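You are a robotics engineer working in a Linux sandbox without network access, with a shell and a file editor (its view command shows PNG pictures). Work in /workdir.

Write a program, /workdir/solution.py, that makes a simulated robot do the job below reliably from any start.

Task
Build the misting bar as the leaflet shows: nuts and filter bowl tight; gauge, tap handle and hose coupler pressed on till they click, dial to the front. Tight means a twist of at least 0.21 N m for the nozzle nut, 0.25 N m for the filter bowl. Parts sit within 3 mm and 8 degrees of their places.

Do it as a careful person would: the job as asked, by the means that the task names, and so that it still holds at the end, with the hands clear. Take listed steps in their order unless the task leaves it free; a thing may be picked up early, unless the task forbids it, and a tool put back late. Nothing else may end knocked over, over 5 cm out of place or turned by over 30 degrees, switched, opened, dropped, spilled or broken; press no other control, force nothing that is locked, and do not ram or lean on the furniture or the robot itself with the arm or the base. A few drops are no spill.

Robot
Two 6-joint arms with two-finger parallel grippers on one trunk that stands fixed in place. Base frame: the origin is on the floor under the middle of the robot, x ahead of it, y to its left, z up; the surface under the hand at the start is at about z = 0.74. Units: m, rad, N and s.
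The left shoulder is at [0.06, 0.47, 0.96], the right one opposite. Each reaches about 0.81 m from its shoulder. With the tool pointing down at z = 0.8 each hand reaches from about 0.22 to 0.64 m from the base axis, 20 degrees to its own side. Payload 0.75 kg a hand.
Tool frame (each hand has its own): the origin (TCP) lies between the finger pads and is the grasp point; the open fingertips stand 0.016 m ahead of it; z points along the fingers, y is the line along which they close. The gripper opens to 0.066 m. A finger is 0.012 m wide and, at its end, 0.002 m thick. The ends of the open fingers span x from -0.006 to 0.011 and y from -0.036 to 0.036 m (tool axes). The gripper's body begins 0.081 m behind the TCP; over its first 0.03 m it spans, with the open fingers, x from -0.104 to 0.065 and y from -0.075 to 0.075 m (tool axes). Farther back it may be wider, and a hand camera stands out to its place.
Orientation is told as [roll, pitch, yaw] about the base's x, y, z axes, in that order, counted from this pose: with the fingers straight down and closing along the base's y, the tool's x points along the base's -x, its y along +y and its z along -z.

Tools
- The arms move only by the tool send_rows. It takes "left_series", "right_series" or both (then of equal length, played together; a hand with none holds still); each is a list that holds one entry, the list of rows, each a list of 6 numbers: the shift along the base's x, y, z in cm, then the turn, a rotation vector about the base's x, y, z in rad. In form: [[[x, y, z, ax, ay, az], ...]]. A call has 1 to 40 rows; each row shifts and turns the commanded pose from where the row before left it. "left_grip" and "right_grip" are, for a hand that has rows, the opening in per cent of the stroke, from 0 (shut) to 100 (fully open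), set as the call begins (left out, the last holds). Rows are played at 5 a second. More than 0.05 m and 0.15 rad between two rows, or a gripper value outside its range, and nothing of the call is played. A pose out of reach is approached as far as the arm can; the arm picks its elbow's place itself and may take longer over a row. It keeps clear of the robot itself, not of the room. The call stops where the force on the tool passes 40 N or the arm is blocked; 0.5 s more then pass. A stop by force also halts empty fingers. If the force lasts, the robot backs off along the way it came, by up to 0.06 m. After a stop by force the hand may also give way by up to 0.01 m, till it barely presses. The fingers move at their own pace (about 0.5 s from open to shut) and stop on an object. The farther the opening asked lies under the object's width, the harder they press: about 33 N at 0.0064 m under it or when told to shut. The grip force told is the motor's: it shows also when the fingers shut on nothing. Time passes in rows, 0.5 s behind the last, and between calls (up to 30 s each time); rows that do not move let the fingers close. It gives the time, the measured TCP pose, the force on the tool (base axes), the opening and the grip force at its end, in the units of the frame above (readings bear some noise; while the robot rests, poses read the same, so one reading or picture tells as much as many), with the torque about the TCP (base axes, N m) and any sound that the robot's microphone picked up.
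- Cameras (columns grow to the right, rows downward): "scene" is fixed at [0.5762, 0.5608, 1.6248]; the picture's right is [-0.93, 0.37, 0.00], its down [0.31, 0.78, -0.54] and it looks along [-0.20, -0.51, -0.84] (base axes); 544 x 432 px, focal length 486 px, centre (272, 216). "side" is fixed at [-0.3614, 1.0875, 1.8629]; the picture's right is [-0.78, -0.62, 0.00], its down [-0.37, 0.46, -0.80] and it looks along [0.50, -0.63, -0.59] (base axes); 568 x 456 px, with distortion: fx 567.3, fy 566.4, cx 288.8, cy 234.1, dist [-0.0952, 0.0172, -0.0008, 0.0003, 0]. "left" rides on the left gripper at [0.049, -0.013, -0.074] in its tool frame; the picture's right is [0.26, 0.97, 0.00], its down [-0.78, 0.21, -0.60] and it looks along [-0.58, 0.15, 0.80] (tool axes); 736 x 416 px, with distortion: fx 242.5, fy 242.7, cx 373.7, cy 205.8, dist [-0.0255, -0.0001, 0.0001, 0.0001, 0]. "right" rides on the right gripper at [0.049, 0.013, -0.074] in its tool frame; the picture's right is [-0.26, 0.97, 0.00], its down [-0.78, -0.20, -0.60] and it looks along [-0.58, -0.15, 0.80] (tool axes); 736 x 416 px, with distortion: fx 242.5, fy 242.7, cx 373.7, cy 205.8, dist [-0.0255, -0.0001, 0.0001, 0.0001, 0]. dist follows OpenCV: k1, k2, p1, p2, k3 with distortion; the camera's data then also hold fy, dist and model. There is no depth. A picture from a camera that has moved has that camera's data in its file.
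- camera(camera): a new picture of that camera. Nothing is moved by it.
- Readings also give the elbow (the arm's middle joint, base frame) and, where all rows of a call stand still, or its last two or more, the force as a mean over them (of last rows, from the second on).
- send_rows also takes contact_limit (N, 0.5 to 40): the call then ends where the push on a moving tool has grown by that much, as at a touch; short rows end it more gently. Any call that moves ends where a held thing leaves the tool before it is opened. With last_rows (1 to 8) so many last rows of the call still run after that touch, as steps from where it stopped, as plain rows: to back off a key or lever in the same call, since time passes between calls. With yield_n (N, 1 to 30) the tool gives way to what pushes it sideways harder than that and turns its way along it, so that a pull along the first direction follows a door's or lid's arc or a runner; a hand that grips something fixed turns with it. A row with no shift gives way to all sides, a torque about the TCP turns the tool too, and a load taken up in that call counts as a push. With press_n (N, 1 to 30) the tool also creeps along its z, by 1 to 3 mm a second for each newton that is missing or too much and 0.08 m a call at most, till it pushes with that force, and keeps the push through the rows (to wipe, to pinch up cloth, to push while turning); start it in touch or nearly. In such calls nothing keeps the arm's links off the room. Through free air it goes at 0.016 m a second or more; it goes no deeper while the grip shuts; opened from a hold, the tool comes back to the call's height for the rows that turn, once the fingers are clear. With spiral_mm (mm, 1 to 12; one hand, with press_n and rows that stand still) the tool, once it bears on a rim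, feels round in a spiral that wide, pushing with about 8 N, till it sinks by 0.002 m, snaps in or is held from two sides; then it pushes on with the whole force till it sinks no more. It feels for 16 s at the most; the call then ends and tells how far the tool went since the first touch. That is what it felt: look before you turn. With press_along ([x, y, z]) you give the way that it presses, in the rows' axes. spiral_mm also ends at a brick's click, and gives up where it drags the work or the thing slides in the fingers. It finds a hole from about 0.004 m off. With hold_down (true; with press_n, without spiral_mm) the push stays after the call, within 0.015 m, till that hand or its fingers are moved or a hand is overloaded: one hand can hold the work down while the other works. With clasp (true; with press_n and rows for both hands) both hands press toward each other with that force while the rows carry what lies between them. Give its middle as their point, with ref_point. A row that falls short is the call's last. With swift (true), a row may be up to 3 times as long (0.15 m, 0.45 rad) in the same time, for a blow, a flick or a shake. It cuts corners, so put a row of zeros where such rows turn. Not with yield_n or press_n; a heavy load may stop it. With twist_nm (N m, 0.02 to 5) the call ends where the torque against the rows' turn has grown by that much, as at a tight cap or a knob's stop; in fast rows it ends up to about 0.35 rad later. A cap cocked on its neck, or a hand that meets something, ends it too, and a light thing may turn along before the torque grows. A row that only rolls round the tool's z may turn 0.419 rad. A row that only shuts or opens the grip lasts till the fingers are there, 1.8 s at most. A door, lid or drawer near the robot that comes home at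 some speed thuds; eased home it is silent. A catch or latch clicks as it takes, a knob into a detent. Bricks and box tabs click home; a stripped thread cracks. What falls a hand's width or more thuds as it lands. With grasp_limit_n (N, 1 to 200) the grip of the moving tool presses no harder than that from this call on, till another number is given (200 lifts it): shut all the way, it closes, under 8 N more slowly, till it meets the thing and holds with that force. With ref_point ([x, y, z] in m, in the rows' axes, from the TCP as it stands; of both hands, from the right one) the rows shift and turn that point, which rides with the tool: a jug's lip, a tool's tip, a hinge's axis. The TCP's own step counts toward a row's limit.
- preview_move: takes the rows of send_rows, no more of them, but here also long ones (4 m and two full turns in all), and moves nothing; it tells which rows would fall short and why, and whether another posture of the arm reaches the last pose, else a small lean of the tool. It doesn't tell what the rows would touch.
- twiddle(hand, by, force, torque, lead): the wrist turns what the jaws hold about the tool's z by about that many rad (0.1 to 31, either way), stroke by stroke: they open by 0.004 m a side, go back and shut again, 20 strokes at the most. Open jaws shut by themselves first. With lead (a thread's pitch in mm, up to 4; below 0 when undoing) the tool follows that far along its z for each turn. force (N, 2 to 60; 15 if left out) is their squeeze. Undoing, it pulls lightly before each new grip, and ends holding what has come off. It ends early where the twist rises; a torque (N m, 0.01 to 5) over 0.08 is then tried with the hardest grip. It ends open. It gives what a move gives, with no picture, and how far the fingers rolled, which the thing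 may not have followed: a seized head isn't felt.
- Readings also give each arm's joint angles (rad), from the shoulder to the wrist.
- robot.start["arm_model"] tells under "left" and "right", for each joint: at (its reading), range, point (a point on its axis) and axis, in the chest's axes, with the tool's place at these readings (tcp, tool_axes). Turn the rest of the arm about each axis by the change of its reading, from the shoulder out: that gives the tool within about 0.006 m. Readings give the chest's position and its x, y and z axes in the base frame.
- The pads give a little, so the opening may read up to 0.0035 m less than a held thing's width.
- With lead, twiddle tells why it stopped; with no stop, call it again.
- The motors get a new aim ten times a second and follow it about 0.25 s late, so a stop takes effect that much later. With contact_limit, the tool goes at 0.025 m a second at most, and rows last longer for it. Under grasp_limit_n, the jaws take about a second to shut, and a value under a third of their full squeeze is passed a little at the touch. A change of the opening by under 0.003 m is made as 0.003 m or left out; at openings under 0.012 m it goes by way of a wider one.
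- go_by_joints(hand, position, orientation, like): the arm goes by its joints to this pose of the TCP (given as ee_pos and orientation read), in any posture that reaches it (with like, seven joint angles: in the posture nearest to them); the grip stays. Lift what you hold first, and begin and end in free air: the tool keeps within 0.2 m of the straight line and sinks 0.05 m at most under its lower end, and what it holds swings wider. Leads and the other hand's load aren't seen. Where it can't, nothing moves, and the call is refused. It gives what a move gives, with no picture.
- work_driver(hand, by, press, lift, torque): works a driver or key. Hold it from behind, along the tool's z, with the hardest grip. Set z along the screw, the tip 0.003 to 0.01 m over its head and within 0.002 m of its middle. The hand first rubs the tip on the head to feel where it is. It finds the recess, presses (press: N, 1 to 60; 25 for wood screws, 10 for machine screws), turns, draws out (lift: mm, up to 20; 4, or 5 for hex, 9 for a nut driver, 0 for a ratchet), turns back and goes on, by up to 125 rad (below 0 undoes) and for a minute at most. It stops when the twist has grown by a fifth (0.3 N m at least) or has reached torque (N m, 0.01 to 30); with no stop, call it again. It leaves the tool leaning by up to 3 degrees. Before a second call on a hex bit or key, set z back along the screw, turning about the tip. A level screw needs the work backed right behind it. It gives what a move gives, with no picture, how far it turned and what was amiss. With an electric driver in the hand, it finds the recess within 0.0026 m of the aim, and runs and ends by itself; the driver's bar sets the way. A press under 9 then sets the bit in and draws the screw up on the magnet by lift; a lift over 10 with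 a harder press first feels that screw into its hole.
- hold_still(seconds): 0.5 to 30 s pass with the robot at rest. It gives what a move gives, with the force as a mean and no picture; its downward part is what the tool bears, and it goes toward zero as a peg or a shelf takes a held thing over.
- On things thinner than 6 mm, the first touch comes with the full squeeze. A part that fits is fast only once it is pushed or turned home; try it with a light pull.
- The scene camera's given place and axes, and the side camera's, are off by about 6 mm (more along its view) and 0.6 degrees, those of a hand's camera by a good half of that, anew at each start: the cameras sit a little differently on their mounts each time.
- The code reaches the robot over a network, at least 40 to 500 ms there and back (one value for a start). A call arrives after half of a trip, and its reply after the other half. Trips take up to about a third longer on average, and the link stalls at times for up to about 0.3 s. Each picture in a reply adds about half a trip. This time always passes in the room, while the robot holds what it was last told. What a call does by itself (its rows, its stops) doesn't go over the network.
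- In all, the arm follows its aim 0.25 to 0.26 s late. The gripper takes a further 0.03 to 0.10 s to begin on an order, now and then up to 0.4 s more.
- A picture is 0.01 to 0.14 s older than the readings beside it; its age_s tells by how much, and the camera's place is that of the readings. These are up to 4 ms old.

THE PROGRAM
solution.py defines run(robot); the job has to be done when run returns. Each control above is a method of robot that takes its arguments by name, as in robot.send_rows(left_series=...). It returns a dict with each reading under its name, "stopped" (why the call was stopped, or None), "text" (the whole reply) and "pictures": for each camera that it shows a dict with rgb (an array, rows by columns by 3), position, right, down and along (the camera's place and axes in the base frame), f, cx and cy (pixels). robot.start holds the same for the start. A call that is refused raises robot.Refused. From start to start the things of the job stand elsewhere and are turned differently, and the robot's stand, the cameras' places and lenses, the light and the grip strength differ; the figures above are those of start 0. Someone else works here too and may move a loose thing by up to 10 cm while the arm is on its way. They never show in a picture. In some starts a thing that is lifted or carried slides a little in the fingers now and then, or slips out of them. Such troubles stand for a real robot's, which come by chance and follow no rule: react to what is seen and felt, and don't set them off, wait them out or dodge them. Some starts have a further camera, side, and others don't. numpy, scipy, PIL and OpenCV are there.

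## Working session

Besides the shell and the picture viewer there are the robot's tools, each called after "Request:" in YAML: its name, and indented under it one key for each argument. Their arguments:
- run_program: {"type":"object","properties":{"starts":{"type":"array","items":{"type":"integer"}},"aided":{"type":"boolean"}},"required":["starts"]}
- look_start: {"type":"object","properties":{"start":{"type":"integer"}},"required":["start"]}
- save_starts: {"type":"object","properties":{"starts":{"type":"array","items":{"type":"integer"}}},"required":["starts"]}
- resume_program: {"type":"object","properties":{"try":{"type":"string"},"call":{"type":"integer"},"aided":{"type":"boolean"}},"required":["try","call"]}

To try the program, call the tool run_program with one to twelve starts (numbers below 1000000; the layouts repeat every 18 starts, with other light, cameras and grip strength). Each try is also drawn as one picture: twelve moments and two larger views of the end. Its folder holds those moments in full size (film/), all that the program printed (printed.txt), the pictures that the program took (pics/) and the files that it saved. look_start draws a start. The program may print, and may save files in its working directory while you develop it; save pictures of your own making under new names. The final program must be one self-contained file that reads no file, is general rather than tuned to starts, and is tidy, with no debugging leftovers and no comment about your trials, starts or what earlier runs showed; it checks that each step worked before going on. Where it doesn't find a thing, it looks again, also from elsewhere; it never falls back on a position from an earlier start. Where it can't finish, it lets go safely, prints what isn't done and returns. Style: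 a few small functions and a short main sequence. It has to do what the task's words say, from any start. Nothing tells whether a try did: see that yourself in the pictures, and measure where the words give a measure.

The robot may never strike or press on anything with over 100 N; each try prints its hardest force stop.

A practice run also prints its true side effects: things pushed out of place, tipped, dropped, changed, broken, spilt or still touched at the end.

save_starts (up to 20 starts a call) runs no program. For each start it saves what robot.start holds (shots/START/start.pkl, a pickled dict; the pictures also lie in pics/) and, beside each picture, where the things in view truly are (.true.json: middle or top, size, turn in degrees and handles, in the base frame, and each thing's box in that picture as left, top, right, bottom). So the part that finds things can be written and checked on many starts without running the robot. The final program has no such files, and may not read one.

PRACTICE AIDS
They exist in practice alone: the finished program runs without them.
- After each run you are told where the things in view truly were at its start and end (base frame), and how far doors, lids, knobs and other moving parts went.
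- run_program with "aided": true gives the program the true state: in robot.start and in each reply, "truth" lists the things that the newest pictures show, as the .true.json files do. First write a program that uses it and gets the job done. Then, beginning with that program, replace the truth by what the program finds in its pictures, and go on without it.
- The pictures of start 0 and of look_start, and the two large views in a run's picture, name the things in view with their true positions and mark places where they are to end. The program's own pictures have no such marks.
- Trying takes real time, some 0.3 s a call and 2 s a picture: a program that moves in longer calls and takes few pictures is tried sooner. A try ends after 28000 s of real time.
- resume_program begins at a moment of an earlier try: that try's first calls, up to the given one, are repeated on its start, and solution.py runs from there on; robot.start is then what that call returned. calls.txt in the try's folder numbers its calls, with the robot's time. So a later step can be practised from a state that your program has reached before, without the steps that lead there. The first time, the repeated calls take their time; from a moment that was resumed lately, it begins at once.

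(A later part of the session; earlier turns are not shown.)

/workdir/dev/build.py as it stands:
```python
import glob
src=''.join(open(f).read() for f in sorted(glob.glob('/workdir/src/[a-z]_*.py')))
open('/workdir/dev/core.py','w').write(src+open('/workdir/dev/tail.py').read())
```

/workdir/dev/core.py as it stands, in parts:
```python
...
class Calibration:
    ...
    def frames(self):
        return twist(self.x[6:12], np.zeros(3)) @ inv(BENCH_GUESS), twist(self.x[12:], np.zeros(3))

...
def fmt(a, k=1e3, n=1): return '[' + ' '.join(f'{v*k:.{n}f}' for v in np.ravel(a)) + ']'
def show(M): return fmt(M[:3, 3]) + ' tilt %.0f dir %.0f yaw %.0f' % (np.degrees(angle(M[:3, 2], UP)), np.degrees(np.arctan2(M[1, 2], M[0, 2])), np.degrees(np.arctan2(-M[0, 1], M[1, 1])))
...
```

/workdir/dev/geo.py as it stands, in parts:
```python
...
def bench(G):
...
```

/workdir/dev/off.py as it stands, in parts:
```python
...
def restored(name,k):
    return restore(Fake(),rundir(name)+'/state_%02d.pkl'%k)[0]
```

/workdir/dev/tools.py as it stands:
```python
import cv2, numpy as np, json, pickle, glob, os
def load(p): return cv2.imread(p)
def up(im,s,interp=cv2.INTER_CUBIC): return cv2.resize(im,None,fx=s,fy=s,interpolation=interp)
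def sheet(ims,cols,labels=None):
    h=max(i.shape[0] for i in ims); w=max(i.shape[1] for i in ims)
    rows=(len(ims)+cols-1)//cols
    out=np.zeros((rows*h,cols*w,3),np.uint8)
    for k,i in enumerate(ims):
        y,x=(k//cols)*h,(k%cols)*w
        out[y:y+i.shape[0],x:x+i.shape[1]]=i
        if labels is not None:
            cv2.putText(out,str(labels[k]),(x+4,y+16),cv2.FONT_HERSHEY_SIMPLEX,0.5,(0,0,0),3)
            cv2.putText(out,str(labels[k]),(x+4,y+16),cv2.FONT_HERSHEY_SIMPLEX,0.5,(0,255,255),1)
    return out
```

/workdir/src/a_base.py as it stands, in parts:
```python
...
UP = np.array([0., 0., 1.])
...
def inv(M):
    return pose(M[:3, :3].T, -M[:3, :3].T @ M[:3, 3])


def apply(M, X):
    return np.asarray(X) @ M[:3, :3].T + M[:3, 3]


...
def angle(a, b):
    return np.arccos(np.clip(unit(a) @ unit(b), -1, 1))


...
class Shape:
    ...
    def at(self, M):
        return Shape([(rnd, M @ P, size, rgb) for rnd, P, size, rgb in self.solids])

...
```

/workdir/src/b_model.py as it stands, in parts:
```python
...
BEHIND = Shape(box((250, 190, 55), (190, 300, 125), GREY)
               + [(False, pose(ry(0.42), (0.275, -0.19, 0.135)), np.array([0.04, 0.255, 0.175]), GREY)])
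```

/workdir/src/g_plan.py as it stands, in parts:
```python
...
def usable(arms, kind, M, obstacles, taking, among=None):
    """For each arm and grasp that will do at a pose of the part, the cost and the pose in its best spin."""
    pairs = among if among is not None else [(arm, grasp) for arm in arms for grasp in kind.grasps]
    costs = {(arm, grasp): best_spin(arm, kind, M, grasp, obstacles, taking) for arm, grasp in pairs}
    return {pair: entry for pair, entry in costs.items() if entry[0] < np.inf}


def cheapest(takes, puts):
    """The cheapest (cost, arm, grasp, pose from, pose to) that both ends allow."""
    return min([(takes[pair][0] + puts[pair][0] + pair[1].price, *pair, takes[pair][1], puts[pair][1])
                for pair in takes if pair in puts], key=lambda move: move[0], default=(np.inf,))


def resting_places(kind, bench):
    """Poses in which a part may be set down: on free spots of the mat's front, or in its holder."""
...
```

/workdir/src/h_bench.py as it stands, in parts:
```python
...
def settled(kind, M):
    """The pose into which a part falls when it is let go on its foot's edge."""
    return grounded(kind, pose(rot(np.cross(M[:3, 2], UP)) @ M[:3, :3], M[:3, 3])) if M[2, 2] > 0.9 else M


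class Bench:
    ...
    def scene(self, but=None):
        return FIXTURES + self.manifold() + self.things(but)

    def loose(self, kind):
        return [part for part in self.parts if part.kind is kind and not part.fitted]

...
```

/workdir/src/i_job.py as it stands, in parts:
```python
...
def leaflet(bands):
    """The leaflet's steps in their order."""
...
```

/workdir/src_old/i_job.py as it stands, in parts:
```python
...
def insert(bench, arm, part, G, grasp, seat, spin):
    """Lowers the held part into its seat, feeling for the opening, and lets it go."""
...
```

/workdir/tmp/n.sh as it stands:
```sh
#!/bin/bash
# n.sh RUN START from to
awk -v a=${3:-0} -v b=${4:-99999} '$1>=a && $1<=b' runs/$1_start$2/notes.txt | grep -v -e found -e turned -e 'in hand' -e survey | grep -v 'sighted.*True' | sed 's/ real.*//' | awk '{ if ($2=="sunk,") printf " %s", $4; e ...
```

Request:
run_program:
  starts: [54,56,57,58,59,60,62,64,66,67,69,70]

```text
start 54: the program ran to its end; ended at 1775 s after 1066 calls; force stops 0; side effects: none; picture: runs/030_start54/film.png
truly, at the start (base frame, m): misting manifold middle [0.545, -0.08, 0.78], turned -90.0 degrees; tip strainer middle [0.39, 0.259, 0.762], turned 159.0 degrees; misting nozzle middle [0.377, 0.158, 0.76], turned -176.0 degrees; tip strainer middle [0.437, 0.237, 0.76], turned 154.0 degrees; misting nozzle middle [0.431, 0.154, 0.76], turned -37.0 degrees; tip strainer middle [0.564, 0.238, 0.761], turned 68.0 degrees; misting nozzle middle [0.361, 0.212, 0.76], turned -118.0 degrees; tip strainer middle [0.647, 0.194, 0.762], turned 134.0 degrees; misting nozzle middle [0.591, 0.298, 0.76], turned 14.0 degrees; sealing ring middle [0.515, -0.38, 0.759], turned -90.0 degrees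; filter screen middle [0.583, -0.562, 0.767], turned 117.0 degrees; nozzle nut middle [0.432, 0.356, 0.761], turned -164.0 degrees; nozzle nut middle [0.48, 0.322, 0.761], turned -90.0 degrees; nozzle nut middle [0.54, 0.322, 0.761], turned -90.0 degrees; nozzle nut middle [0.638, 0.312, 0.761], turned 12.0 degrees; filter bowl middle [0.637, -0.355, 0.776], turned 174.0 degrees
truly, at the end (base frame, m): misting manifold middle [0.544, -0.08, 0.78], turned -90.0 degrees; misting nozzle middle [0.543, 0.017, 0.823], turned -75.0 degrees; tip strainer middle [0.544, -0.042, 0.803], turned -1.0 degrees; misting nozzle middle [0.544, -0.041, 0.823], turned -128.0 degrees; tip strainer middle [0.543, 0.016, 0.803], turned -65.0 degrees; misting nozzle middle [0.542, 0.132, 0.823], turned -105.0 degrees; tip strainer middle [0.543, 0.074, 0.803], turned 119.0 degrees; misting nozzle middle [0.543, 0.075, 0.823], turned -18.0 degrees; sealing ring middle [0.543, -0.114, 0.796], turned -77.0 degrees; filter screen middle [0.544, -0.114, 0.821], turned 148.0 degrees; nozzle nut middle [0.544, -0.042, 0.811], turned -77.0 degrees; nozzle nut middle [0.543, 0.016, 0.811], turned -39.0 degrees; nozzle nut middle [0.543, 0.132, 0.811], turned -123.0 degrees; nozzle nut middle [0.543, 0.074, 0.811], turned -43.0 degrees; filter bowl middle [0.544, -0.115, 0.826], turned -179.0 degrees; pressure gauge middle [0.544, -0.185, 0.821], turned -89.0 degrees
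the left arm was stopped: stopped in row 10 (left hand): the held thing left the tool; the commanded pose is now the measured one

start 56: the program ran to its end; ended at 1592 s after 932 calls; force stops 0; side effects: none; picture: runs/030_start56/film.png
truly, at the start (base frame, m): misting manifold middle [0.495, -0.08, 0.78], turned -90.0 degrees; tip strainer middle [0.346, 0.163, 0.762], turned -74.0 degrees; misting nozzle middle [0.324, 0.311, 0.76], turned 91.0 degrees; tip strainer middle [0.512, 0.241, 0.762], turned 154.0 degrees; misting nozzle middle [0.6, 0.232, 0.76], turned 37.0 degrees; tip strainer middle [0.596, 0.184, 0.762], turned -159.0 degrees; misting nozzle middle [0.319, 0.27, 0.76], turned -158.0 degrees; tip strainer middle [0.473, 0.238, 0.76], turned 67.0 degrees; misting nozzle middle [0.519, 0.298, 0.756], turned 173.0 degrees; sealing ring middle [0.465, -0.38, 0.759], turned -90.0 degrees; filter screen middle [0.52, -0.542, 0.767], turned 62.0 degrees; nozzle nut middle [0.315, 0.21, 0.761], turned -162.0 degrees; nozzle nut middle [0.434, 0.313, 0.761], turned 25.0 degrees; nozzle nut middle [0.49, 0.322, 0.761], turned -90.0 degrees; nozzle nut middle [0.599, 0.292, 0.761], turned 12.0 degrees; filter bowl middle [0.324, -0.367, 0.776], turned 178.0 degrees
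truly, at the end (base frame, m): misting manifold middle [0.494, -0.08, 0.78], turned -90.0 degrees; tip strainer middle [0.494, 0.132, 0.803], turned -60.0 degrees; misting nozzle middle [0.494, 0.132, 0.823], turned 90.0 degrees; tip strainer middle [0.493, 0.075, 0.803], turned 169.0 degrees; misting nozzle middle [0.493, 0.074, 0.823], turned 19.0 degrees; tip strainer middle [0.494, 0.016, 0.803], turned -177.0 degrees; misting nozzle middle [0.493, 0.016, 0.823], turned -32.0 degrees; tip strainer middle [0.493, -0.041, 0.803], turned -62.0 degrees; misting nozzle middle [0.493, -0.042, 0.823], turned 100.0 degrees; sealing ring middle [0.493, -0.115, 0.796], turned -20.0 degrees; filter screen middle [0.493, -0.115, 0.821], turned 108.0 degrees; nozzle nut middle [0.493, 0.132, 0.811], turned -163.0 degrees; nozzle nut middle [0.493, 0.074, 0.811], turned -9.0 degrees; nozzle nut middle [0.494, -0.042, 0.811], turned -39.0 degrees; nozzle nut middle [0.494, 0.016, 0.811], turned -40.0 degrees; filter bowl middle [0.494, -0.115, 0.826], turned -161.0 degrees

start 57: the program ran to its end; ended at 2496 s after 1246 calls; force stops 0; side effects: none; picture: runs/030_start57/film.png
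truly, at the start (base frame, m): misting manifold middle [0.545, -0.03, 0.78], turned -90.0 degrees; tip strainer middle [0.404, 0.221, 0.762], turned 38.0 degrees; misting nozzle middle [0.404, 0.279, 0.759], turned -51.0 degrees; tip strainer middle [0.373, 0.344, 0.762], turned -154.0 degrees; misting nozzle middle [0.463, 0.216, 0.76], turned 15.0 degrees; tip strainer middle [0.497, 0.292, 0.762], turned -52.0 degrees; misting nozzle middle [0.645, 0.241, 0.76], turned 137.0 degrees; tip strainer middle [0.64, 0.382, 0.762], turned 82.0 degrees; misting nozzle middle [0.626, 0.333, 0.76], turned 125.0 degrees; sealing ring middle [0.515, -0.33, 0.759], turned -90.0 degrees; filter screen middle [0.514, -0.516, 0.767], turned 108.0 degrees; nozzle nut middle [0.42, 0.372, 0.761], turned -90.0 degrees; nozzle nut middle [0.359, 0.273, 0.761], turned -171.0 degrees; nozzle nut middle [0.54, 0.372, 0.761], turned -90.0 degrees; nozzle nut middle [0.472, 0.355, 0.761], turned -68.0 degrees; filter bowl middle [0.641, -0.303, 0.776], turned 168.0 degrees
truly, at the end (base frame, m): misting manifold middle [0.543, -0.03, 0.78], turned -90.0 degrees; tip strainer middle [0.543, 0.008, 0.803], turned -130.0 degrees; misting nozzle middle [0.542, 0.067, 0.823], turned 110.0 degrees; tip strainer middle [0.543, 0.124, 0.803], turned -155.0 degrees; misting nozzle middle [0.543, 0.124, 0.823], turned 43.0 degrees; tip strainer middle [0.542, 0.067, 0.803], turned -38.0 degrees; misting nozzle middle [0.542, 0.182, 0.823], turned 134.0 degrees; tip strainer middle [0.542, 0.181, 0.803], turned 65.0 degrees; misting nozzle middle [0.543, 0.008, 0.823], turned 47.0 degrees; sealing ring middle [0.544, -0.065, 0.796], turned -39.0 degrees; filter screen middle [0.544, -0.065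, 0.821], turned -176.0 degrees; nozzle nut middle [0.542, 0.124, 0.811], turned -124.0 degrees; nozzle nut middle [0.543, 0.008, 0.811], turned 32.0 degrees; nozzle nut middle [0.542, 0.182, 0.811], turned -136.0 degrees; nozzle nut middle [0.543, 0.066, 0.811], turned -89.0 degrees; filter bowl middle [0.543, -0.065, 0.826], turned -170.0 degrees
the orange nozzle had to be pushed free
FAILED 16 tap handle

start 58: the program ran to its end; ended at 1532 s after 855 calls; force stops 0; side effects: none; picture: runs/030_start58/film.png
truly, at the start (base frame, m): misting manifold middle [0.445, -0.03, 0.78], turned -90.0 degrees; tip strainer middle [0.31, 0.409, 0.762], turned 147.0 degrees; misting nozzle middle [0.269, 0.406, 0.76], turned 122.0 degrees; tip strainer middle [0.296, 0.283, 0.762], turned -10.0 degrees; misting nozzle middle [0.276, 0.359, 0.76], turned 93.0 degrees; tip strainer middle [0.296, 0.33, 0.762], turned -10.0 degrees; misting nozzle middle [0.535, 0.313, 0.76], turned -36.0 degrees; tip strainer middle [0.329, 0.223, 0.762], turned 79.0 degrees; misting nozzle middle [0.536, 0.203, 0.76], turned -18.0 degrees; sealing ring middle [0.415, -0.33, 0.759], turned -90.0 degrees; filter screen middle [0.454, -0.396, 0.775], turned -80.0 degrees; nozzle nut middle [0.273, 0.212, 0.761], turned 58.0 degrees; nozzle nut middle [0.38, 0.372, 0.761], turned -90.0 degrees; nozzle nut middle [0.44, 0.372, 0.761], turned -90.0 degrees; nozzle nut middle [0.5, 0.372, 0.761], turned -90.0 degrees; filter bowl middle [0.318, -0.261, 0.776], turned -177.0 degrees
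truly, at the end (base frame, m): misting manifold middle [0.443, -0.03, 0.78], turned -90.0 degrees; tip strainer middle [0.442, 0.124, 0.803], turned 116.0 degrees; misting nozzle middle [0.442, 0.182, 0.823], turned 106.0 degrees; tip strainer middle [0.443, 0.066, 0.803], turned -10.0 degrees; misting nozzle middle [0.442, 0.124, 0.823], turned 76.0 degrees; tip strainer middle [0.442, 0.183, 0.803], turned -12.0 degrees; misting nozzle middle [0.443, 0.066, 0.823], turned -82.0 degrees; tip strainer middle [0.443, 0.008, 0.803], turned 107.0 degrees; misting nozzle middle [0.443, 0.008, 0.823], turned 166.0 degrees; sealing ring middle [0.443, -0.065, 0.796], turned -16.0 degrees; filter screen middle [0.443, -0.064, 0.821], turned -49.0 degrees; nozzle nut middle [0.443, 0.066, 0.811], turned 42.0 degrees; nozzle nut middle [0.443, 0.124, 0.811], turned -121.0 degrees; nozzle nut middle [0.443, 0.182, 0.811], turned -119.0 degrees; nozzle nut middle [0.443, 0.008, 0.811], turned -139.0 degrees; filter bowl middle [0.443, -0.065, 0.826], turned 177.0 degrees
the blue nozzle cannot be reached
the blue nozzle is not where it was seen

start 59: the program ran to its end; ended at 1605 s after 833 calls; force stops 0; side effects: none; picture: runs/030_start59/film.png
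truly, at the start (base frame, m): misting manifold middle [0.445, 0.02, 0.78], turned -90.0 degrees; tip strainer middle [0.531, 0.357, 0.762], turned 106.0 degrees; misting nozzle middle [0.264, 0.417, 0.76], turned 94.0 degrees; tip strainer middle [0.46, 0.413, 0.762], turned 178.0 degrees; misting nozzle middle [0.286, 0.272, 0.76], turned 85.0 degrees; tip strainer middle [0.44, 0.305, 0.765], turned -90.0 degrees; misting nozzle middle [0.279, 0.334, 0.76], turned -73.0 degrees; tip strainer middle [0.5, 0.305, 0.765], turned -90.0 degrees; misting nozzle middle [0.527, 0.399, 0.76], turned -139.0 degrees; sealing ring middle [0.415, -0.28, 0.759], turned -90.0 degrees; filter screen middle [0.446, -0.46, 0.767], turned -138.0 degrees; nozzle nut middle [0.332, 0.272, 0.761], turned 127.0 degrees; nozzle nut middle [0.319, 0.396, 0.761], turned 129.0 degrees; nozzle nut middle [0.463, 0.457, 0.761], turned 60.0 degrees; nozzle nut middle [0.535, 0.444, 0.761], turned -72.0 degrees; filter bowl middle [0.527, -0.237, 0.776], turned -84.0 degrees
truly, at the end (base frame, m): misting manifold middle [0.443, 0.02, 0.78], turned -90.0 degrees; tip strainer middle [0.442, 0.174, 0.803], turned 75.0 degrees; misting nozzle middle [0.442, 0.116, 0.823], turned 122.0 degrees; tip strainer middle [0.441, 0.232, 0.803], turned 164.0 degrees; misting nozzle middle [0.442, 0.174, 0.823], turned 124.0 degrees; tip strainer middle [0.442, 0.116, 0.803], turned -105.0 degrees; misting nozzle middle [0.441, 0.232, 0.823], turned -75.0 degrees; tip strainer middle [0.442, 0.058, 0.803], turned -93.0 degrees; misting nozzle middle [0.442, 0.058, 0.823], turned 165.0 degrees; sealing ring middle [0.443, -0.014, 0.796], turned -49.0 degrees; filter screen middle [0.443, -0.014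, 0.821], turned -93.0 degrees; nozzle nut middle [0.442, 0.116, 0.811], turned -160.0 degrees; nozzle nut middle [0.442, 0.058, 0.811], turned 50.0 degrees; nozzle nut middle [0.442, 0.232, 0.811], turned 13.0 degrees; nozzle nut middle [0.442, 0.174, 0.811], turned -135.0 degrees; filter bowl middle [0.443, -0.015, 0.826], turned -75.0 degrees
the blue nozzle is not where it was seen
the left arm was stopped: stopped in row 4 (left hand): the held thing left the tool; the commanded pose is now the measured one
the left arm was stopped: stopped in row 6 (left hand): the held thing left the tool; the commanded pose is now the measured one

start 60: the program ran to its end; ended at 1699 s after 895 calls; force stops 0; side effects: none; picture: runs/030_start60/film.png
truly, at the start (base frame, m): misting manifold middle [0.495, -0.03, 0.78], turned -90.0 degrees; tip strainer middle [0.325, 0.332, 0.762], turned 145.0 degrees; misting nozzle middle [0.315, 0.394, 0.76], turned -162.0 degrees; tip strainer middle [0.395, 0.218, 0.756], turned -45.0 degrees; misting nozzle middle [0.582, 0.257, 0.76], turned 30.0 degrees; tip strainer middle [0.363, 0.225, 0.762], turned 171.0 degrees; misting nozzle middle [0.434, 0.405, 0.76], turned -99.0 degrees; tip strainer middle [0.306, 0.233, 0.762], turned 100.0 degrees; misting nozzle middle [0.565, 0.209, 0.76], turned 174.0 degrees; sealing ring middle [0.465, -0.33, 0.759], turned -90.0 degrees; filter screen middle [0.505, -0.41, 0.775], turned 175.0 degrees; nozzle nut middle [0.399, 0.355, 0.761], turned 14.0 degrees; nozzle nut middle [0.509, 0.368, 0.761], turned -158.0 degrees; nozzle nut middle [0.343, 0.284, 0.761], turned -81.0 degrees; nozzle nut middle [0.588, 0.383, 0.761], turned 60.0 degrees; filter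 bowl middle [0.555, -0.33, 0.776], turned -90.0 degrees
truly, at the end (base frame, m): misting manifold middle [0.494, -0.03, 0.78], turned -90.0 degrees; tip strainer middle [0.494, 0.124, 0.803], turned 129.0 degrees; misting nozzle middle [0.494, 0.182, 0.823], turned -178.0 degrees; tip strainer middle [0.494, 0.008, 0.803], turned -47.0 degrees; misting nozzle middle [0.494, 0.009, 0.823], turned -2.0 degrees; tip strainer middle [0.494, 0.066, 0.803], turned -145.0 degrees; misting nozzle middle [0.494, 0.066, 0.823], turned -131.0 degrees; tip strainer middle [0.494, 0.182, 0.803], turned 114.0 degrees; misting nozzle middle [0.493, 0.124, 0.823], turned 174.0 degrees; sealing ring middle [0.494, -0.065, 0.796], turned -50.0 degrees; filter screen middle [0.495, -0.064, 0.821], turned -139.0 degrees; nozzle nut middle [0.494, 0.066, 0.811], turned -3.0 degrees; nozzle nut middle [0.493, 0.182, 0.811], turned 174.0 degrees; nozzle nut middle [0.494, 0.008, 0.811], turned -57.0 degrees; nozzle nut middle [0.494, 0.124, 0.811], turned -29.0 degrees; filter bowl middle [0.494, -0.065, 0.826], turned -69.0 degrees

start 62: the program ran to its end; ended at 1640 s after 815 calls; force stops 0; side effects: none; picture: runs/030_start62/film.png
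truly, at the start (base frame, m): misting manifold middle [0.495, 0.07, 0.78], turned -90.0 degrees; tip strainer middle [0.328, 0.378, 0.756], turned 70.0 degrees; misting nozzle middle [0.437, 0.459, 0.76], turned 144.0 degrees; tip strainer middle [0.402, 0.385, 0.762], turned -56.0 degrees; misting nozzle middle [0.501, 0.388, 0.76], turned 143.0 degrees; tip strainer middle [0.305, 0.387, 0.762], turned 101.0 degrees; misting nozzle middle [0.425, 0.504, 0.76], turned -97.0 degrees; tip strainer middle [0.308, 0.462, 0.762], turned 58.0 degrees; misting nozzle middle [0.59, 0.38, 0.76], turned -5.0 degrees; sealing ring middle [0.465, -0.23, 0.759], turned -90.0 degrees; filter screen middle [0.573, -0.353, 0.775], turned -91.0 degrees; nozzle nut middle [0.315, 0.509, 0.761], turned 109.0 degrees; nozzle nut middle [0.499, 0.468, 0.761], turned -148.0 degrees; nozzle nut middle [0.405, 0.301, 0.761], turned 1.0 degrees; nozzle nut middle [0.55, 0.472, 0.761], turned -90.0 degrees; filter bowl middle [0.555, -0.23, 0.776], turned -90.0 degrees
truly, at the end (base frame, m): misting manifold middle [0.493, 0.071, 0.78], turned -90.0 degrees; tip strainer middle [0.493, 0.109, 0.803], turned -46.0 degrees; misting nozzle middle [0.492, 0.167, 0.823], turned 112.0 degrees; tip strainer middle [0.492, 0.167, 0.803], turned 3.0 degrees; misting nozzle middle [0.492, 0.225, 0.823], turned -159.0 degrees; tip strainer middle [0.492, 0.282, 0.803], turned 87.0 degrees; misting nozzle middle [0.492, 0.282, 0.823], turned -129.0 degrees; tip strainer middle [0.492, 0.225, 0.803], turned 27.0 degrees; misting nozzle middle [0.493, 0.108, 0.823], turned -52.0 degrees; sealing ring middle [0.494, 0.035, 0.796], turned -52.0 degrees; filter screen middle [0.494, 0.036, 0.821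], turned -135.0 degrees; nozzle nut middle [0.493, 0.167, 0.811], turned 61.0 degrees; nozzle nut middle [0.492, 0.283, 0.811], turned 168.0 degrees; nozzle nut middle [0.492, 0.225, 0.811], turned -16.0 degrees; nozzle nut middle [0.493, 0.109, 0.811], turned -152.0 degrees; filter bowl middle [0.493, 0.036, 0.826], turned -70.0 degrees

start 64: the program ran to its end; ended at 1577 s after 920 calls; force stops 0; side effects: none; picture: runs/030_start64/film.png
truly, at the start (base frame, m): misting manifold middle [0.495, -0.03, 0.78], turned -90.0 degrees; tip strainer middle [0.318, 0.202, 0.762], turned 168.0 degrees; misting nozzle middle [0.586, 0.389, 0.76], turned 152.0 degrees; tip strainer middle [0.365, 0.288, 0.761], turned 123.0 degrees; misting nozzle middle [0.357, 0.35, 0.76], turned -164.0 degrees; tip strainer middle [0.538, 0.365, 0.762], turned -70.0 degrees; misting nozzle middle [0.581, 0.276, 0.76], turned -131.0 degrees; tip strainer middle [0.418, 0.38, 0.762], turned -166.0 degrees; misting nozzle middle [0.491, 0.312, 0.764], turned 111.0 degrees; sealing ring middle [0.465, -0.33, 0.759], turned -90.0 degrees; filter screen middle [0.527, -0.396, 0.775], turned -62.0 degrees; nozzle nut middle [0.359, 0.404, 0.761], turned -171.0 degrees; nozzle nut middle [0.303, 0.259, 0.761], turned -106.0 degrees; nozzle nut middle [0.305, 0.362, 0.761], turned -13.0 degrees; nozzle nut middle [0.465, 0.39, 0.761], turned 54.0 degrees; filter bowl middle [0.322, -0.276, 0.776], turned -108.0 degrees
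truly, at the end (base frame, m): misting manifold middle [0.492, -0.029, 0.78], turned -89.0 degrees; tip strainer middle [0.491, 0.067, 0.803], turned -177.0 degrees; misting nozzle middle [0.491, 0.066, 0.823], turned -178.0 degrees; tip strainer middle [0.492, 0.009, 0.803], turned -31.0 degrees; misting nozzle middle [0.49, 0.125, 0.823], turned -179.0 degrees; tip strainer middle [0.49, 0.183, 0.803], turned -85.0 degrees; misting nozzle middle [0.49, 0.183, 0.823], turned 169.0 degrees; tip strainer middle [0.49, 0.125, 0.803], turned 165.0 degrees; misting nozzle middle [0.492, 0.009, 0.823], turned 124.0 degrees; sealing ring middle [0.492, -0.063, 0.796], turned -65.0 degrees; filter screen middle [0.492, -0.064, 0.821], turned -31.0 degrees; nozzle nut middle [0.491, 0.125, 0.811], turned 159.0 degrees; nozzle nut middle [0.491, 0.067, 0.811], turned -77.0 degrees; nozzle nut middle [0.492, 0.009, 0.811], turned 130.0 degrees; nozzle nut middle [0.49, 0.183, 0.811], turned 25.0 degrees; filter bowl middle [0.492, -0.064, 0.826], turned -130.0 degrees
the orange nozzle is not where it was seen

start 66: the program ran to its end; ended at 1670 s after 954 calls; force stops 0; side effects: none; picture: runs/030_start66/film.png
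truly, at the start (base frame, m): misting manifold middle [0.495, -0.08, 0.78], turned -90.0 degrees; tip strainer middle [0.41, 0.353, 0.762], turned 176.0 degrees; misting nozzle middle [0.426, 0.3, 0.756], turned -169.0 degrees; tip strainer middle [0.594, 0.183, 0.762], turned -65.0 degrees; misting nozzle middle [0.503, 0.288, 0.76], turned 99.0 degrees; tip strainer middle [0.386, 0.237, 0.762], turned -1.0 degrees; misting nozzle middle [0.312, 0.264, 0.76], turned 38.0 degrees; tip strainer middle [0.55, 0.205, 0.765], turned -90.0 degrees; misting nozzle middle [0.37, 0.291, 0.76], turned -63.0 degrees; sealing ring middle [0.465, -0.38, 0.759], turned -90.0 degrees; filter screen middle [0.538, -0.504, 0.775], turned 43.0 degrees; nozzle nut middle [0.555, 0.326, 0.761], turned -59.0 degrees; nozzle nut middle [0.599, 0.268, 0.761], turned 35.0 degrees; nozzle nut middle [0.369, 0.159, 0.761], turned -103.0 degrees; nozzle nut middle [0.302, 0.312, 0.761], turned -159.0 degrees; filter bowl middle [0.323, -0.432, 0.776], turned -41.0 degrees
truly, at the end (base frame, m): misting manifold middle [0.492, -0.08, 0.78], turned -89.0 degrees; tip strainer middle [0.49, 0.131, 0.803], turned 145.0 degrees; misting nozzle middle [0.49, 0.016, 0.823], turned 51.0 degrees; tip strainer middle [0.49, 0.016, 0.803], turned -81.0 degrees; misting nozzle middle [0.491, -0.042, 0.823], turned -38.0 degrees; tip strainer middle [0.49, 0.073, 0.803], turned 31.0 degrees; misting nozzle middle [0.49, 0.131, 0.823], turned 37.0 degrees; misting nozzle middle [0.49, 0.074, 0.823], turned -49.0 degrees; sealing ring middle [0.492, -0.115, 0.796], turned -17.0 degrees; filter screen middle [0.492, -0.115, 0.821], turned 89.0 degrees; nozzle nut middle [0.49, 0.074, 0.811],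 turned -122.0 degrees; nozzle nut middle [0.491, 0.016, 0.811], turned -20.0 degrees; nozzle nut middle [0.491, -0.042, 0.811], turned 117.0 degrees; nozzle nut middle [0.489, 0.132, 0.811], turned -175.0 degrees; filter bowl middle [0.492, -0.115, 0.826], turned 87.0 degrees; pressure gauge middle [0.493, -0.185, 0.821], turned -89.0 degrees

start 67: the program ran to its end; ended at 1664 s after 917 calls; force stops 0; side effects: none; picture: runs/030_start67/film.png
truly, at the start (base frame, m): misting manifold middle [0.484, -0.126, 0.78], turned -90.0 degrees; tip strainer middle [0.323, 0.12, 0.762], turned 56.0 degrees; misting nozzle middle [0.351, 0.289, 0.76], turned -4.0 degrees; tip strainer middle [0.518, 0.265, 0.762], turned -85.0 degrees; misting nozzle middle [0.412, 0.125, 0.76], turned -2.0 degrees; tip strainer middle [0.469, 0.283, 0.762], turned -112.0 degrees; misting nozzle middle [0.375, 0.108, 0.76], turned -116.0 degrees; tip strainer middle [0.571, 0.134, 0.762], turned 81.0 degrees; misting nozzle middle [0.36, 0.252, 0.756], turned 55.0 degrees; sealing ring middle [0.453, -0.426, 0.759], turned -90.0 degrees; filter screen middle [0.558, -0.616, 0.767], turned 118.0 degrees; nozzle nut middle [0.566, 0.302, 0.761], turned 66.0 degrees; nozzle nut middle [0.419, 0.276, 0.761], turned -90.0 degrees; nozzle nut middle [0.581, 0.199, 0.761], turned 169.0 degrees; nozzle nut middle [0.308, 0.282, 0.761], turned -11.0 degrees; filter bowl middle [0.305, -0.44, 0.776], turned 180.0 degrees
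truly, at the end (base frame, m): misting manifold middle [0.482, -0.127, 0.78], turned -90.0 degrees; tip strainer middle [0.482, -0.031, 0.803], turned 41.0 degrees; misting nozzle middle [0.481, -0.031, 0.823], turned 129.0 degrees; tip strainer middle [0.481, -0.089, 0.803], turned -28.0 degrees; misting nozzle middle [0.481, 0.027, 0.823], turned 41.0 degrees; tip strainer middle [0.48, 0.085, 0.803], turned -128.0 degrees; misting nozzle middle [0.481, 0.085, 0.823], turned -117.0 degrees; tip strainer middle [0.481, 0.027, 0.803], turned 62.0 degrees; misting nozzle middle [0.482, -0.089, 0.823], turned 158.0 degrees; sealing ring middle [0.482, -0.161, 0.796], turned -44.0 degrees; filter screen middle [0.481, -0.162, 0.821], turned 178.0 degrees; nozzle nut middle [0.481, 0.027, 0.811], turned 14.0 degrees; nozzle nut middle [0.481, 0.085, 0.811], turned -120.0 degrees; nozzle nut middle [0.481, -0.031, 0.811], turned 161.0 degrees; nozzle nut middle [0.482, -0.089, 0.811], turned 108.0 degrees; filter bowl middle [0.482, -0.162, 0.826], turned -158.0 degrees
the tap handle is not where it was seen

start 69: the program ran to its end; ended at 1924 s after 1089 calls; force stops 0; side effects: none; picture: runs/030_start69/film.png
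truly, at the start (base frame, m): misting manifold middle [0.536, -0.067, 0.78], turned -92.0 degrees; tip strainer middle [0.577, 0.355, 0.762], turned 180.0 degrees; misting nozzle middle [0.381, 0.258, 0.756], turned -73.0 degrees; tip strainer middle [0.362, 0.191, 0.762], turned 144.0 degrees; misting nozzle middle [0.645, 0.325, 0.76], turned -43.0 degrees; tip strainer middle [0.374, 0.32, 0.762], turned 64.0 degrees; misting nozzle middle [0.564, 0.249, 0.759], turned 160.0 degrees; tip strainer middle [0.637, 0.175, 0.762], turned 70.0 degrees; misting nozzle middle [0.582, 0.306, 0.76], turned 26.0 degrees; sealing ring middle [0.496, -0.366, 0.759], turned -92.0 degrees; filter screen middle [0.62, -0.557, 0.767], turned -91.0 degrees; nozzle nut middle [0.437, 0.171, 0.761], turned 156.0 degrees; nozzle nut middle [0.484, 0.337, 0.761], turned -92.0 degrees; nozzle nut middle [0.534, 0.356, 0.761], turned 28.0 degrees; nozzle nut middle [0.652, 0.279, 0.761], turned 83.0 degrees; filter bowl middle [0.609, -0.383, 0.776], turned 172.0 degrees
truly, at the end (base frame, m): misting manifold middle [0.532, -0.066, 0.78], turned -91.0 degrees; misting nozzle middle [0.534, 0.03, 0.823], turned 163.0 degrees; tip strainer middle [0.537, 0.146, 0.803], turned 160.0 degrees; misting nozzle middle [0.536, 0.088, 0.823], turned -74.0 degrees; misting nozzle middle [0.537, 0.146, 0.823], turned 139.0 degrees; tip strainer middle [0.534, 0.03, 0.803], turned 55.0 degrees; misting nozzle middle [0.533, -0.027, 0.823], turned 65.0 degrees; sealing ring middle [0.531, -0.101, 0.796], turned -58.0 degrees; filter screen middle [0.531, -0.102, 0.821], turned -31.0 degrees; nozzle nut middle [0.533, -0.028, 0.811], turned 28.0 degrees; nozzle nut middle [0.537, 0.146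, 0.811], turned -124.0 degrees; nozzle nut middle [0.536, 0.088, 0.811], turned -20.0 degrees; nozzle nut middle [0.535, 0.03, 0.811], turned 32.0 degrees; filter bowl middle [0.532, -0.101, 0.826], turned -164.0 degrees; pressure gauge middle [0.53, -0.171, 0.821], turned -91.0 degrees; tap handle middle [0.529, -0.227, 0.808], turned 89.0 degrees

start 70: the program ran to its end; ended at 1816 s after 1112 calls; force stops 0; side effects: none; picture: runs/030_start70/film.png
truly, at the start (base frame, m): misting manifold middle [0.495, -0.03, 0.78], turned -90.0 degrees; tip strainer middle [0.37, 0.255, 0.765], turned -90.0 degrees; misting nozzle middle [0.355, 0.288, 0.759], turned 4.0 degrees; tip strainer middle [0.598, 0.404, 0.762], turned 35.0 degrees; misting nozzle middle [0.546, 0.464, 0.748], turned 48.0 degrees; tip strainer middle [0.313, 0.33, 0.762], turned 67.0 degrees; misting nozzle middle [0.315, 0.234, 0.76], turned 170.0 degrees; tip strainer middle [0.47, 0.29, 0.762], turned -178.0 degrees; misting nozzle middle [0.59, 0.364, 0.76], turned 158.0 degrees; sealing ring middle [0.465, -0.33, 0.759], turned -90.0 degrees; filter screen middle [0.491, -0.493, 0.767], turned -140.0 degrees; nozzle nut middle [0.435, 0.367, 0.761], turned 73.0 degrees; nozzle nut middle [0.406, 0.208, 0.761], turned -125.0 degrees; nozzle nut middle [0.367, 0.368, 0.761], turned 126.0 degrees; nozzle nut middle [0.502, 0.401, 0.761], turned 67.0 degrees; filter bowl middle [0.325, -0.328, 0.776], turned -178.0 degrees
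truly, at the end (base frame, m): misting manifold middle [0.492, -0.029, 0.78], turned -89.0 degrees; tip strainer middle [0.492, 0.009, 0.803], turned 150.0 degrees; misting nozzle middle [0.491, 0.067, 0.823], turned 63.0 degrees; tip strainer middle [0.49, 0.125, 0.803], turned -11.0 degrees; misting nozzle middle [0.492, 0.009, 0.823], turned 44.0 degrees; tip strainer middle [0.49, 0.183, 0.803], turned 67.0 degrees; misting nozzle middle [0.49, 0.183, 0.823], turned -176.0 degrees; tip strainer middle [0.491, 0.067, 0.803], turned -165.0 degrees; misting nozzle middle [0.49, 0.125, 0.823], turned 127.0 degrees; sealing ring middle [0.492, -0.063, 0.796], turned -60.0 degrees; filter screen middle [0.493, -0.064, 0.821], turned -94.0 degrees; nozzle nut middle [0.49, 0.183, 0.811], turned 45.0 degrees; nozzle nut middle [0.491, 0.067, 0.811], turned -144.0 degrees; nozzle nut middle [0.492, 0.009, 0.811], turned -77.0 degrees; nozzle nut middle [0.49, 0.125, 0.811], turned 24.0 degrees; filter bowl middle [0.492, -0.064, 0.826], turned 144.0 degrees
```

```bash
cd /workdir; tmp/n.sh 030 57 180 290; tmp/n.sh 030 57 800 1300; tmp/n.sh 030 58 120 220; grep -n -A3 "tap handle" runs/030_start57/notes.txt | grep found
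```

```text
 [0.3]
197 orange nozzle direct left cost 5.5 lean 64 w [12.9] [-149.9 156.7 11.0] tilt 102 dir -141 yaw -141 -> [-1.1 96.0 62.6] tilt 0 dir -51 yaw 15 [0.9]
219 blue nozzle direct left cost 1.5 lean 34 w [12.9] [81.2 362.9 0.0] tilt 0 dir 87 yaw 30 -> [-1.0 37.0 62.6] tilt 0 dir 35 yaw -45 [0.9]
244 nozzle nut direct left cost 0.1 lean 12 w [31.0] [-4.8 402.1 0.0] tilt 0 dir 143 yaw -15 -> [-0.2 212.2 55.5] tilt 0 dir -79 yaw -30 [0.4]
273 screw left lean 0 yaws 1.47 -3.35
 [0.0]
828 screw right lean 24 yaws 1.57 -0.21
921 gauge direct right cost 0.8 lean 24 w [41.4] [-30.4 -385.1 3.9] tilt 0 dir 172 yaw -0 -> [-1.6 -105.6 44.0] tilt 0 dir 135 yaw 0 [9.0] [-0.3]
969 tap handle detour right cost 33.4 lean 103 w [43.3] [-117.5 -230.9 7.9] tilt 96 dir -95 yaw 85 -> [-151.0 -142.4 8.4] tilt 98 dir -140 yaw 40 [0.3]
995 tap handle detour right cost 33.3 lean 103 w [43.3] [-150.7 -142.5 8.8] tilt 99 dir -140 yaw 40 -> [-112.0 -98.4 8.4] tilt 98 dir -80 yaw 100 [0.6]
1016 tap handle detour right cost 33.2 lean 103 w [43.3] [-113.0 -99.5 9.4] tilt 100 dir -80 yaw 100 -> [-151.0 -182.4 8.4] tilt 98 dir -140 yaw 40 [0.8]
1035 tap handle detour right cost 33.2 lean 103 w [43.3] [-150.3 -182.7 8.8] tilt 99 dir -141 yaw 39 -> [-112.0 -98.4 8.4] tilt 98 dir -80 yaw 100 [0.6]
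1052 tap handle detour right cost 33.2 lean 103 w [43.3] [-112.7 -99.9 9.4] tilt 100 dir -80 yaw 100 -> [-151.0 -182.4 8.4] tilt 98 dir -140 yaw 40 [0.8]
1070 tap handle detour right cost 33.3 lean 103 w [43.3] [-150.8 -183.3 8.8] tilt 99 dir -140 yaw 40 -> [-112.0 -98.4 8.4] tilt 98 dir -80 yaw 100 [0.4]
1089 tap handle detour right cost 33.2 lean 103 w [43.3] [-112.3 -98.5 9.3] tilt 100 dir -80 yaw 100 -> [-151.0 -182.4 8.4] tilt 98 dir -140 yaw 40 [0.6]
1110 tap handle detour right cost 33.3 lean 103 w [43.3] [-151.2 -183.2 8.8] tilt 99 dir -140 yaw 40 -> [-112.0 -98.4 8.4] tilt 98 dir -80 yaw 100 [0.5]
1129 tap handle detour right cost 33.2 lean 103 w [43.3] [-111.6 -98.7 9.2] tilt 100 dir -80 yaw 100 -> [-151.0 -182.4 8.4] tilt 98 dir -140 yaw 40 [0.5]
1147 tap handle detour right cost 33.3 lean 103 w [43.3] [-150.3 -182.8 8.7] tilt 99 dir -140 yaw 40 -> [-112.0 -98.4 8.4] tilt 98 dir -80 yaw 100 [0.2]
1164 tap handle detour right cost 33.2 lean 103 w [43.3] [-112.0 -98.7 9.4] tilt 100 dir -80 yaw 100 -> [-151.0 -182.4 8.4] tilt 98 dir -140 yaw 40 [0.5]
1184 tap handle detour right cost 33.3 lean 103 w [43.3] [-150.7 -182.8 8.9] tilt 99 dir -140 yaw 40 -> [-112.0 -98.4 8.4] tilt 98 dir -80 yaw 100 [0.2]
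1204 tap handle detour right cost 33.2 lean 103 w [43.3] [-111.8 -98.4 9.3] tilt 100 dir -80 yaw 100 -> [-151.0 -182.4 8.4] tilt 98 dir -140 yaw 40 [0.7]
1224 tap handle detour right cost 33.3 lean 103 w [43.3] [-151.0 -183.1 8.8] tilt 99 dir -140 yaw 40 -> [-112.0 -98.4 8.4] tilt 98 dir -80 yaw 100 [-0.1]
1242 FAILED 16
1246 END False
 [-0.3]
126 orange nozzle direct left cost 0.1 lean 12 w [12.9] [-176.0 436.1 0.0] tilt 0 dir -7 yaw -15 -> [-0.5 212.1 62.6] tilt 0 dir 47 yaw -30 [0.7]
145 blue nozzle direct left cost 0.1 lean 0 w [12.9] [-169.1 389.1 0.0] tilt 0 dir -12 yaw -30 -> [-0.4 153.9 62.6] tilt 0 dir 47 yaw -45 [0.8]
163 orange nozzle direct left cost 0.7 lean 24 w [12.9] [90.4 343.0 0.0] tilt 0 dir 146 yaw -0 -> [-0.5 95.7 62.6] tilt 0 dir 39 yaw -45 [0.8]
183 SETBACK the blue nozzle cannot be reached
190 blue nozzle direct left cost 2.1 lean 24 w [12.9] [91.4 232.8 0.0] tilt 0 dir 167 yaw -45 -> [-0.1 38.2 62.6] tilt 0 dir 39 yaw -45
192 SETBACK the blue nozzle is not where it was seen
199 blue nozzle direct left cost 7.3 lean 42 w [12.9] [71.7 157.5 2.0] tilt 43 dir 75 yaw -116 -> [-0.2 38.2 62.6] tilt 0 dir 36 yaw 75 [1.0]
5:22 found tap handle 635 [-117.5 -230.9 7.9] tilt 96 dir -95 yaw -95
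6-22 found gauge 615 [-30.4 -385.1 3.9] tilt 0 dir 172 yaw -0
7-22 found nozzle nut 592 [-4.8 402.1 0.0] tilt 0 dir 143 yaw -0
8-22 found nozzle nut 590 [-125.0 402.1 0.0] tilt 0 dir 11 yaw -0
```

```bash
cd /workdir; for s in 54 56 57 58 59 60 62 64 66 67 69 70; do echo "$s: $(awk '/direct|detour/{if(k!=""&&(n>1||d))printf "%s%s:%d ",k,d?"*":"",n; k=substr($2,1,3) substr($3,1,3); d=/detour/; n=0} /sunk/{n++} END{printf "%s:%d",k,n}' runs/030_start$s/notes.txt)"; done; tmp/n.sh 030 59 100 330 | cut -c1-130; tmp/n.sh 030 54 | grep -B2 -A4 SETBACK | cut -c1-130
```

```text
54: gaudir:2 taphan*:1 hoscou:1
56: blunoz*:1 gaudet*:1 hoscou:1
57: oranoz*:1 gaudir:2 taphan*:1 taphan*:1 taphan*:1 taphan*:1 taphan*:1 taphan*:1 taphan*:1 taphan*:1 taphan*:1 taphan*:1 taphan*:1 taphan*:1 taphan*:1 taphan:1
58: taphan*:1 hoscou:1
59: taphan:2 hoscou:1
60: taphan*:1 taphan:2 hoscou:1
62: taphan*:1 hoscou:1
64: taphan*:1 hoscou:1
66: taphan*:1 taphan*:1 taphan*:1 hoscou:1
67: taphan*:1 taphan*:0 taphan*:1 taphan:5 hoscou:1
69: oranoz*:1 noznut:2 taphan*:1 taphan*:1 taphan*:1 taphan:3 hoscou:1
70: taphan*:1 taphan*:1 taphan*:1 taphan*:1 taphan*:1 taphan*:1 taphan*:1 taphan*:1 taphan*:1 taphan*:1 hoscou:2
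 [-0.6]
126 orange nozzle direct left cost 0.0 lean 0 w [12.9] [-165.9 313.9 0.0] tilt 0 dir -93 yaw -30 -> [-0.4 211.9 62.6] tilt 0 dir 4
148 blue nozzle direct left cost 0.0 lean 0 w [12.9] [-159.4 251.9 0.0] tilt 0 dir -47 yaw -75 -> [-0.2 153.9 62.6] tilt 0 dir 46 
166 orange nozzle direct left cost 0.2 lean 12 w [12.9] [-180.9 397.2 0.0] tilt 0 dir 0 yaw -15 -> [-0.0 95.9 62.6] tilt 0 dir 56 
185 blue nozzle direct left cost 0.1 lean 12 w [12.9] [82.4 379.0 0.0] tilt 0 dir -176 yaw -15 -> [-0.1 37.9 62.6] tilt 0 dir 51 y
187 SETBACK the blue nozzle is not where it was seen
194 blue nozzle direct left cost 0.7 lean 34 w [12.9] [4.2 382.5 1.9] tilt 43 dir -2 yaw -2 -> [-0.2 39.1 62.6] tilt 0 dir 51 yaw 
216 nozzle nut direct left cost 0.0 lean 0 w [31.0] [18.7 437.6 0.0] tilt 0 dir -134 yaw -0 -> [0.7 211.6 55.5] tilt 0 dir 55 yaw 
244 screw left lean 0 yaws 1.47 -3.35
298 nozzle nut direct left cost 0.0 lean 0 w [31.0] [91.0 424.3 0.0] tilt 0 dir 176 yaw 15 -> [-1.9 154.2 55.5] tilt 0 dir 56 yaw 
306 SETBACK the left arm was stopped: stopped in row 4 (left hand): the held thing left the tool; the commanded pose is now the me
313 nozzle nut direct left cost 0.1 lean 12 w [31.0] [90.1 424.0 0.0] tilt 0 dir -169 yaw 15 -> [-1.9 154.2 55.5] tilt 0 dir 56 ya
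471 screw left lean 34 yaws -0.10 -1.47
607 nozzle nut direct left cost 4.0 lean 42 w [31.0] [-112.9 436.1 0.0] tilt 0 dir 154 yaw 30 -> [-1.7 39.0 55.5] tilt 0 dir -136 
617 SETBACK the left arm was stopped: stopped in row 10 (left hand): the held thing left the tool; the commanded pose is now the m
624 nozzle nut direct left cost 4.2 lean 42 w [31.0] [-78.4 386.8 0.0] tilt 0 dir -18 yaw -135 -> [-1.3 39.0 55.5] tilt 0 dir -136
653 screw right lean 34 yaws 1.68 -0.21
757 sealing ring direct right cost 0.2 lean 12 w [4.0] [-29.9 -299.9 9.6] tilt 0 dir -114 yaw 1 -> [-1.1 -34.9 64.3] tilt 0 dir -1
779 filter screen direct right cost 0.3 lean 12 w [25.0] [38.5 -482.3 -7.5] tilt 0 dir -36 yaw -1 -> [-1.0 -34.4 46.8] tilt 0 dir 
```

```bash
cd /workdir/tmp; cat > p8.py <<'E'
import sys; sys.path.insert(0,'/workdir/dev')
from off import *
def route(bench,kind,goal,obstacles,takes):
    places=resting_places(kind,bench); t=time.time()
    stops=[(usable(bench.arms,kind,M,obstacles,False),usable(bench.arms,kind,settled(kind,M),obstacles,True)) for M in places]
    onward=usable(bench.arms,kind,goal,obstacles,False); print(len(places),'t %.0f'%(time.time()-t),sorted(set(tuple((apply(M,kind.middle)[:2]*1e3).round()) for M in places)))
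    for k in range(4):
        m=cheapest(takes,onward); print('  ',k,'%.1f'%m[0],len(onward),*([m[1].hand,'lean %.0f'%np.degrees(angle(m[2].G[:3,2],-UP)),show(m[4])] if m[0]<np.inf else []))
        new=dict(onward)
        for puts,tk in stops:
            rest=cheapest(tk,onward)[0]+2
            for pair,(cost,spun) in puts.items():
                if cost+rest<new.get(pair,(np.inf,))[0]: new[pair]=cost+rest,spun
        onward=new
for a in sys.argv[1:]:
    name,k=a.split(':'); b=restored(name,int(k)); seat=leaflet(b.bands)[int(k)]; kind=seat.kind
    part=b.loose(kind)[0]; ob=b.scene(part)+BEHIND; print(a,show(part.pose),fmt(inv(b.arms[1].calibration.frames()[0])[:2,3]))
    route(b,kind,seat.at(b,seat.release),ob,usable(b.arms,kind,part.pose,ob,True))
E
python p8.py 030_57:16 030_70:16 030_66:16 030_69:16 030_56:7 030_56:15; cd ..; tmp/n.sh 030 70 820 1100 | cut -c1-150
```

```text
Still running in the background as job /tmp/bash_jobs.1000/338b645b0075 (pid 8458).
```

```bash
cat /tmp/bash_jobs.1000/338b645b0075/stdout; uptime; ps aux --sort=-%cpu | head -4 | cut -c1-150
```

```text
 09:13:50 up  7:46,  0 users,  load average: 1.00, 0.92, 1.11
USER       PID %CPU %MEM    VSZ   RSS TTY      STAT START   TIME COMMAND
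root         1  0.4  0.3  66968 14572 ?        S<Ll 01:27   2:00 /process_api --firecracker-init --addr 0.0.0.0:2024 --max-ws-buffer-size 32768 --bloc
root       675  0.3  0.0      0     0 ?        I    01:27   1:46 [kdamond.0]
```

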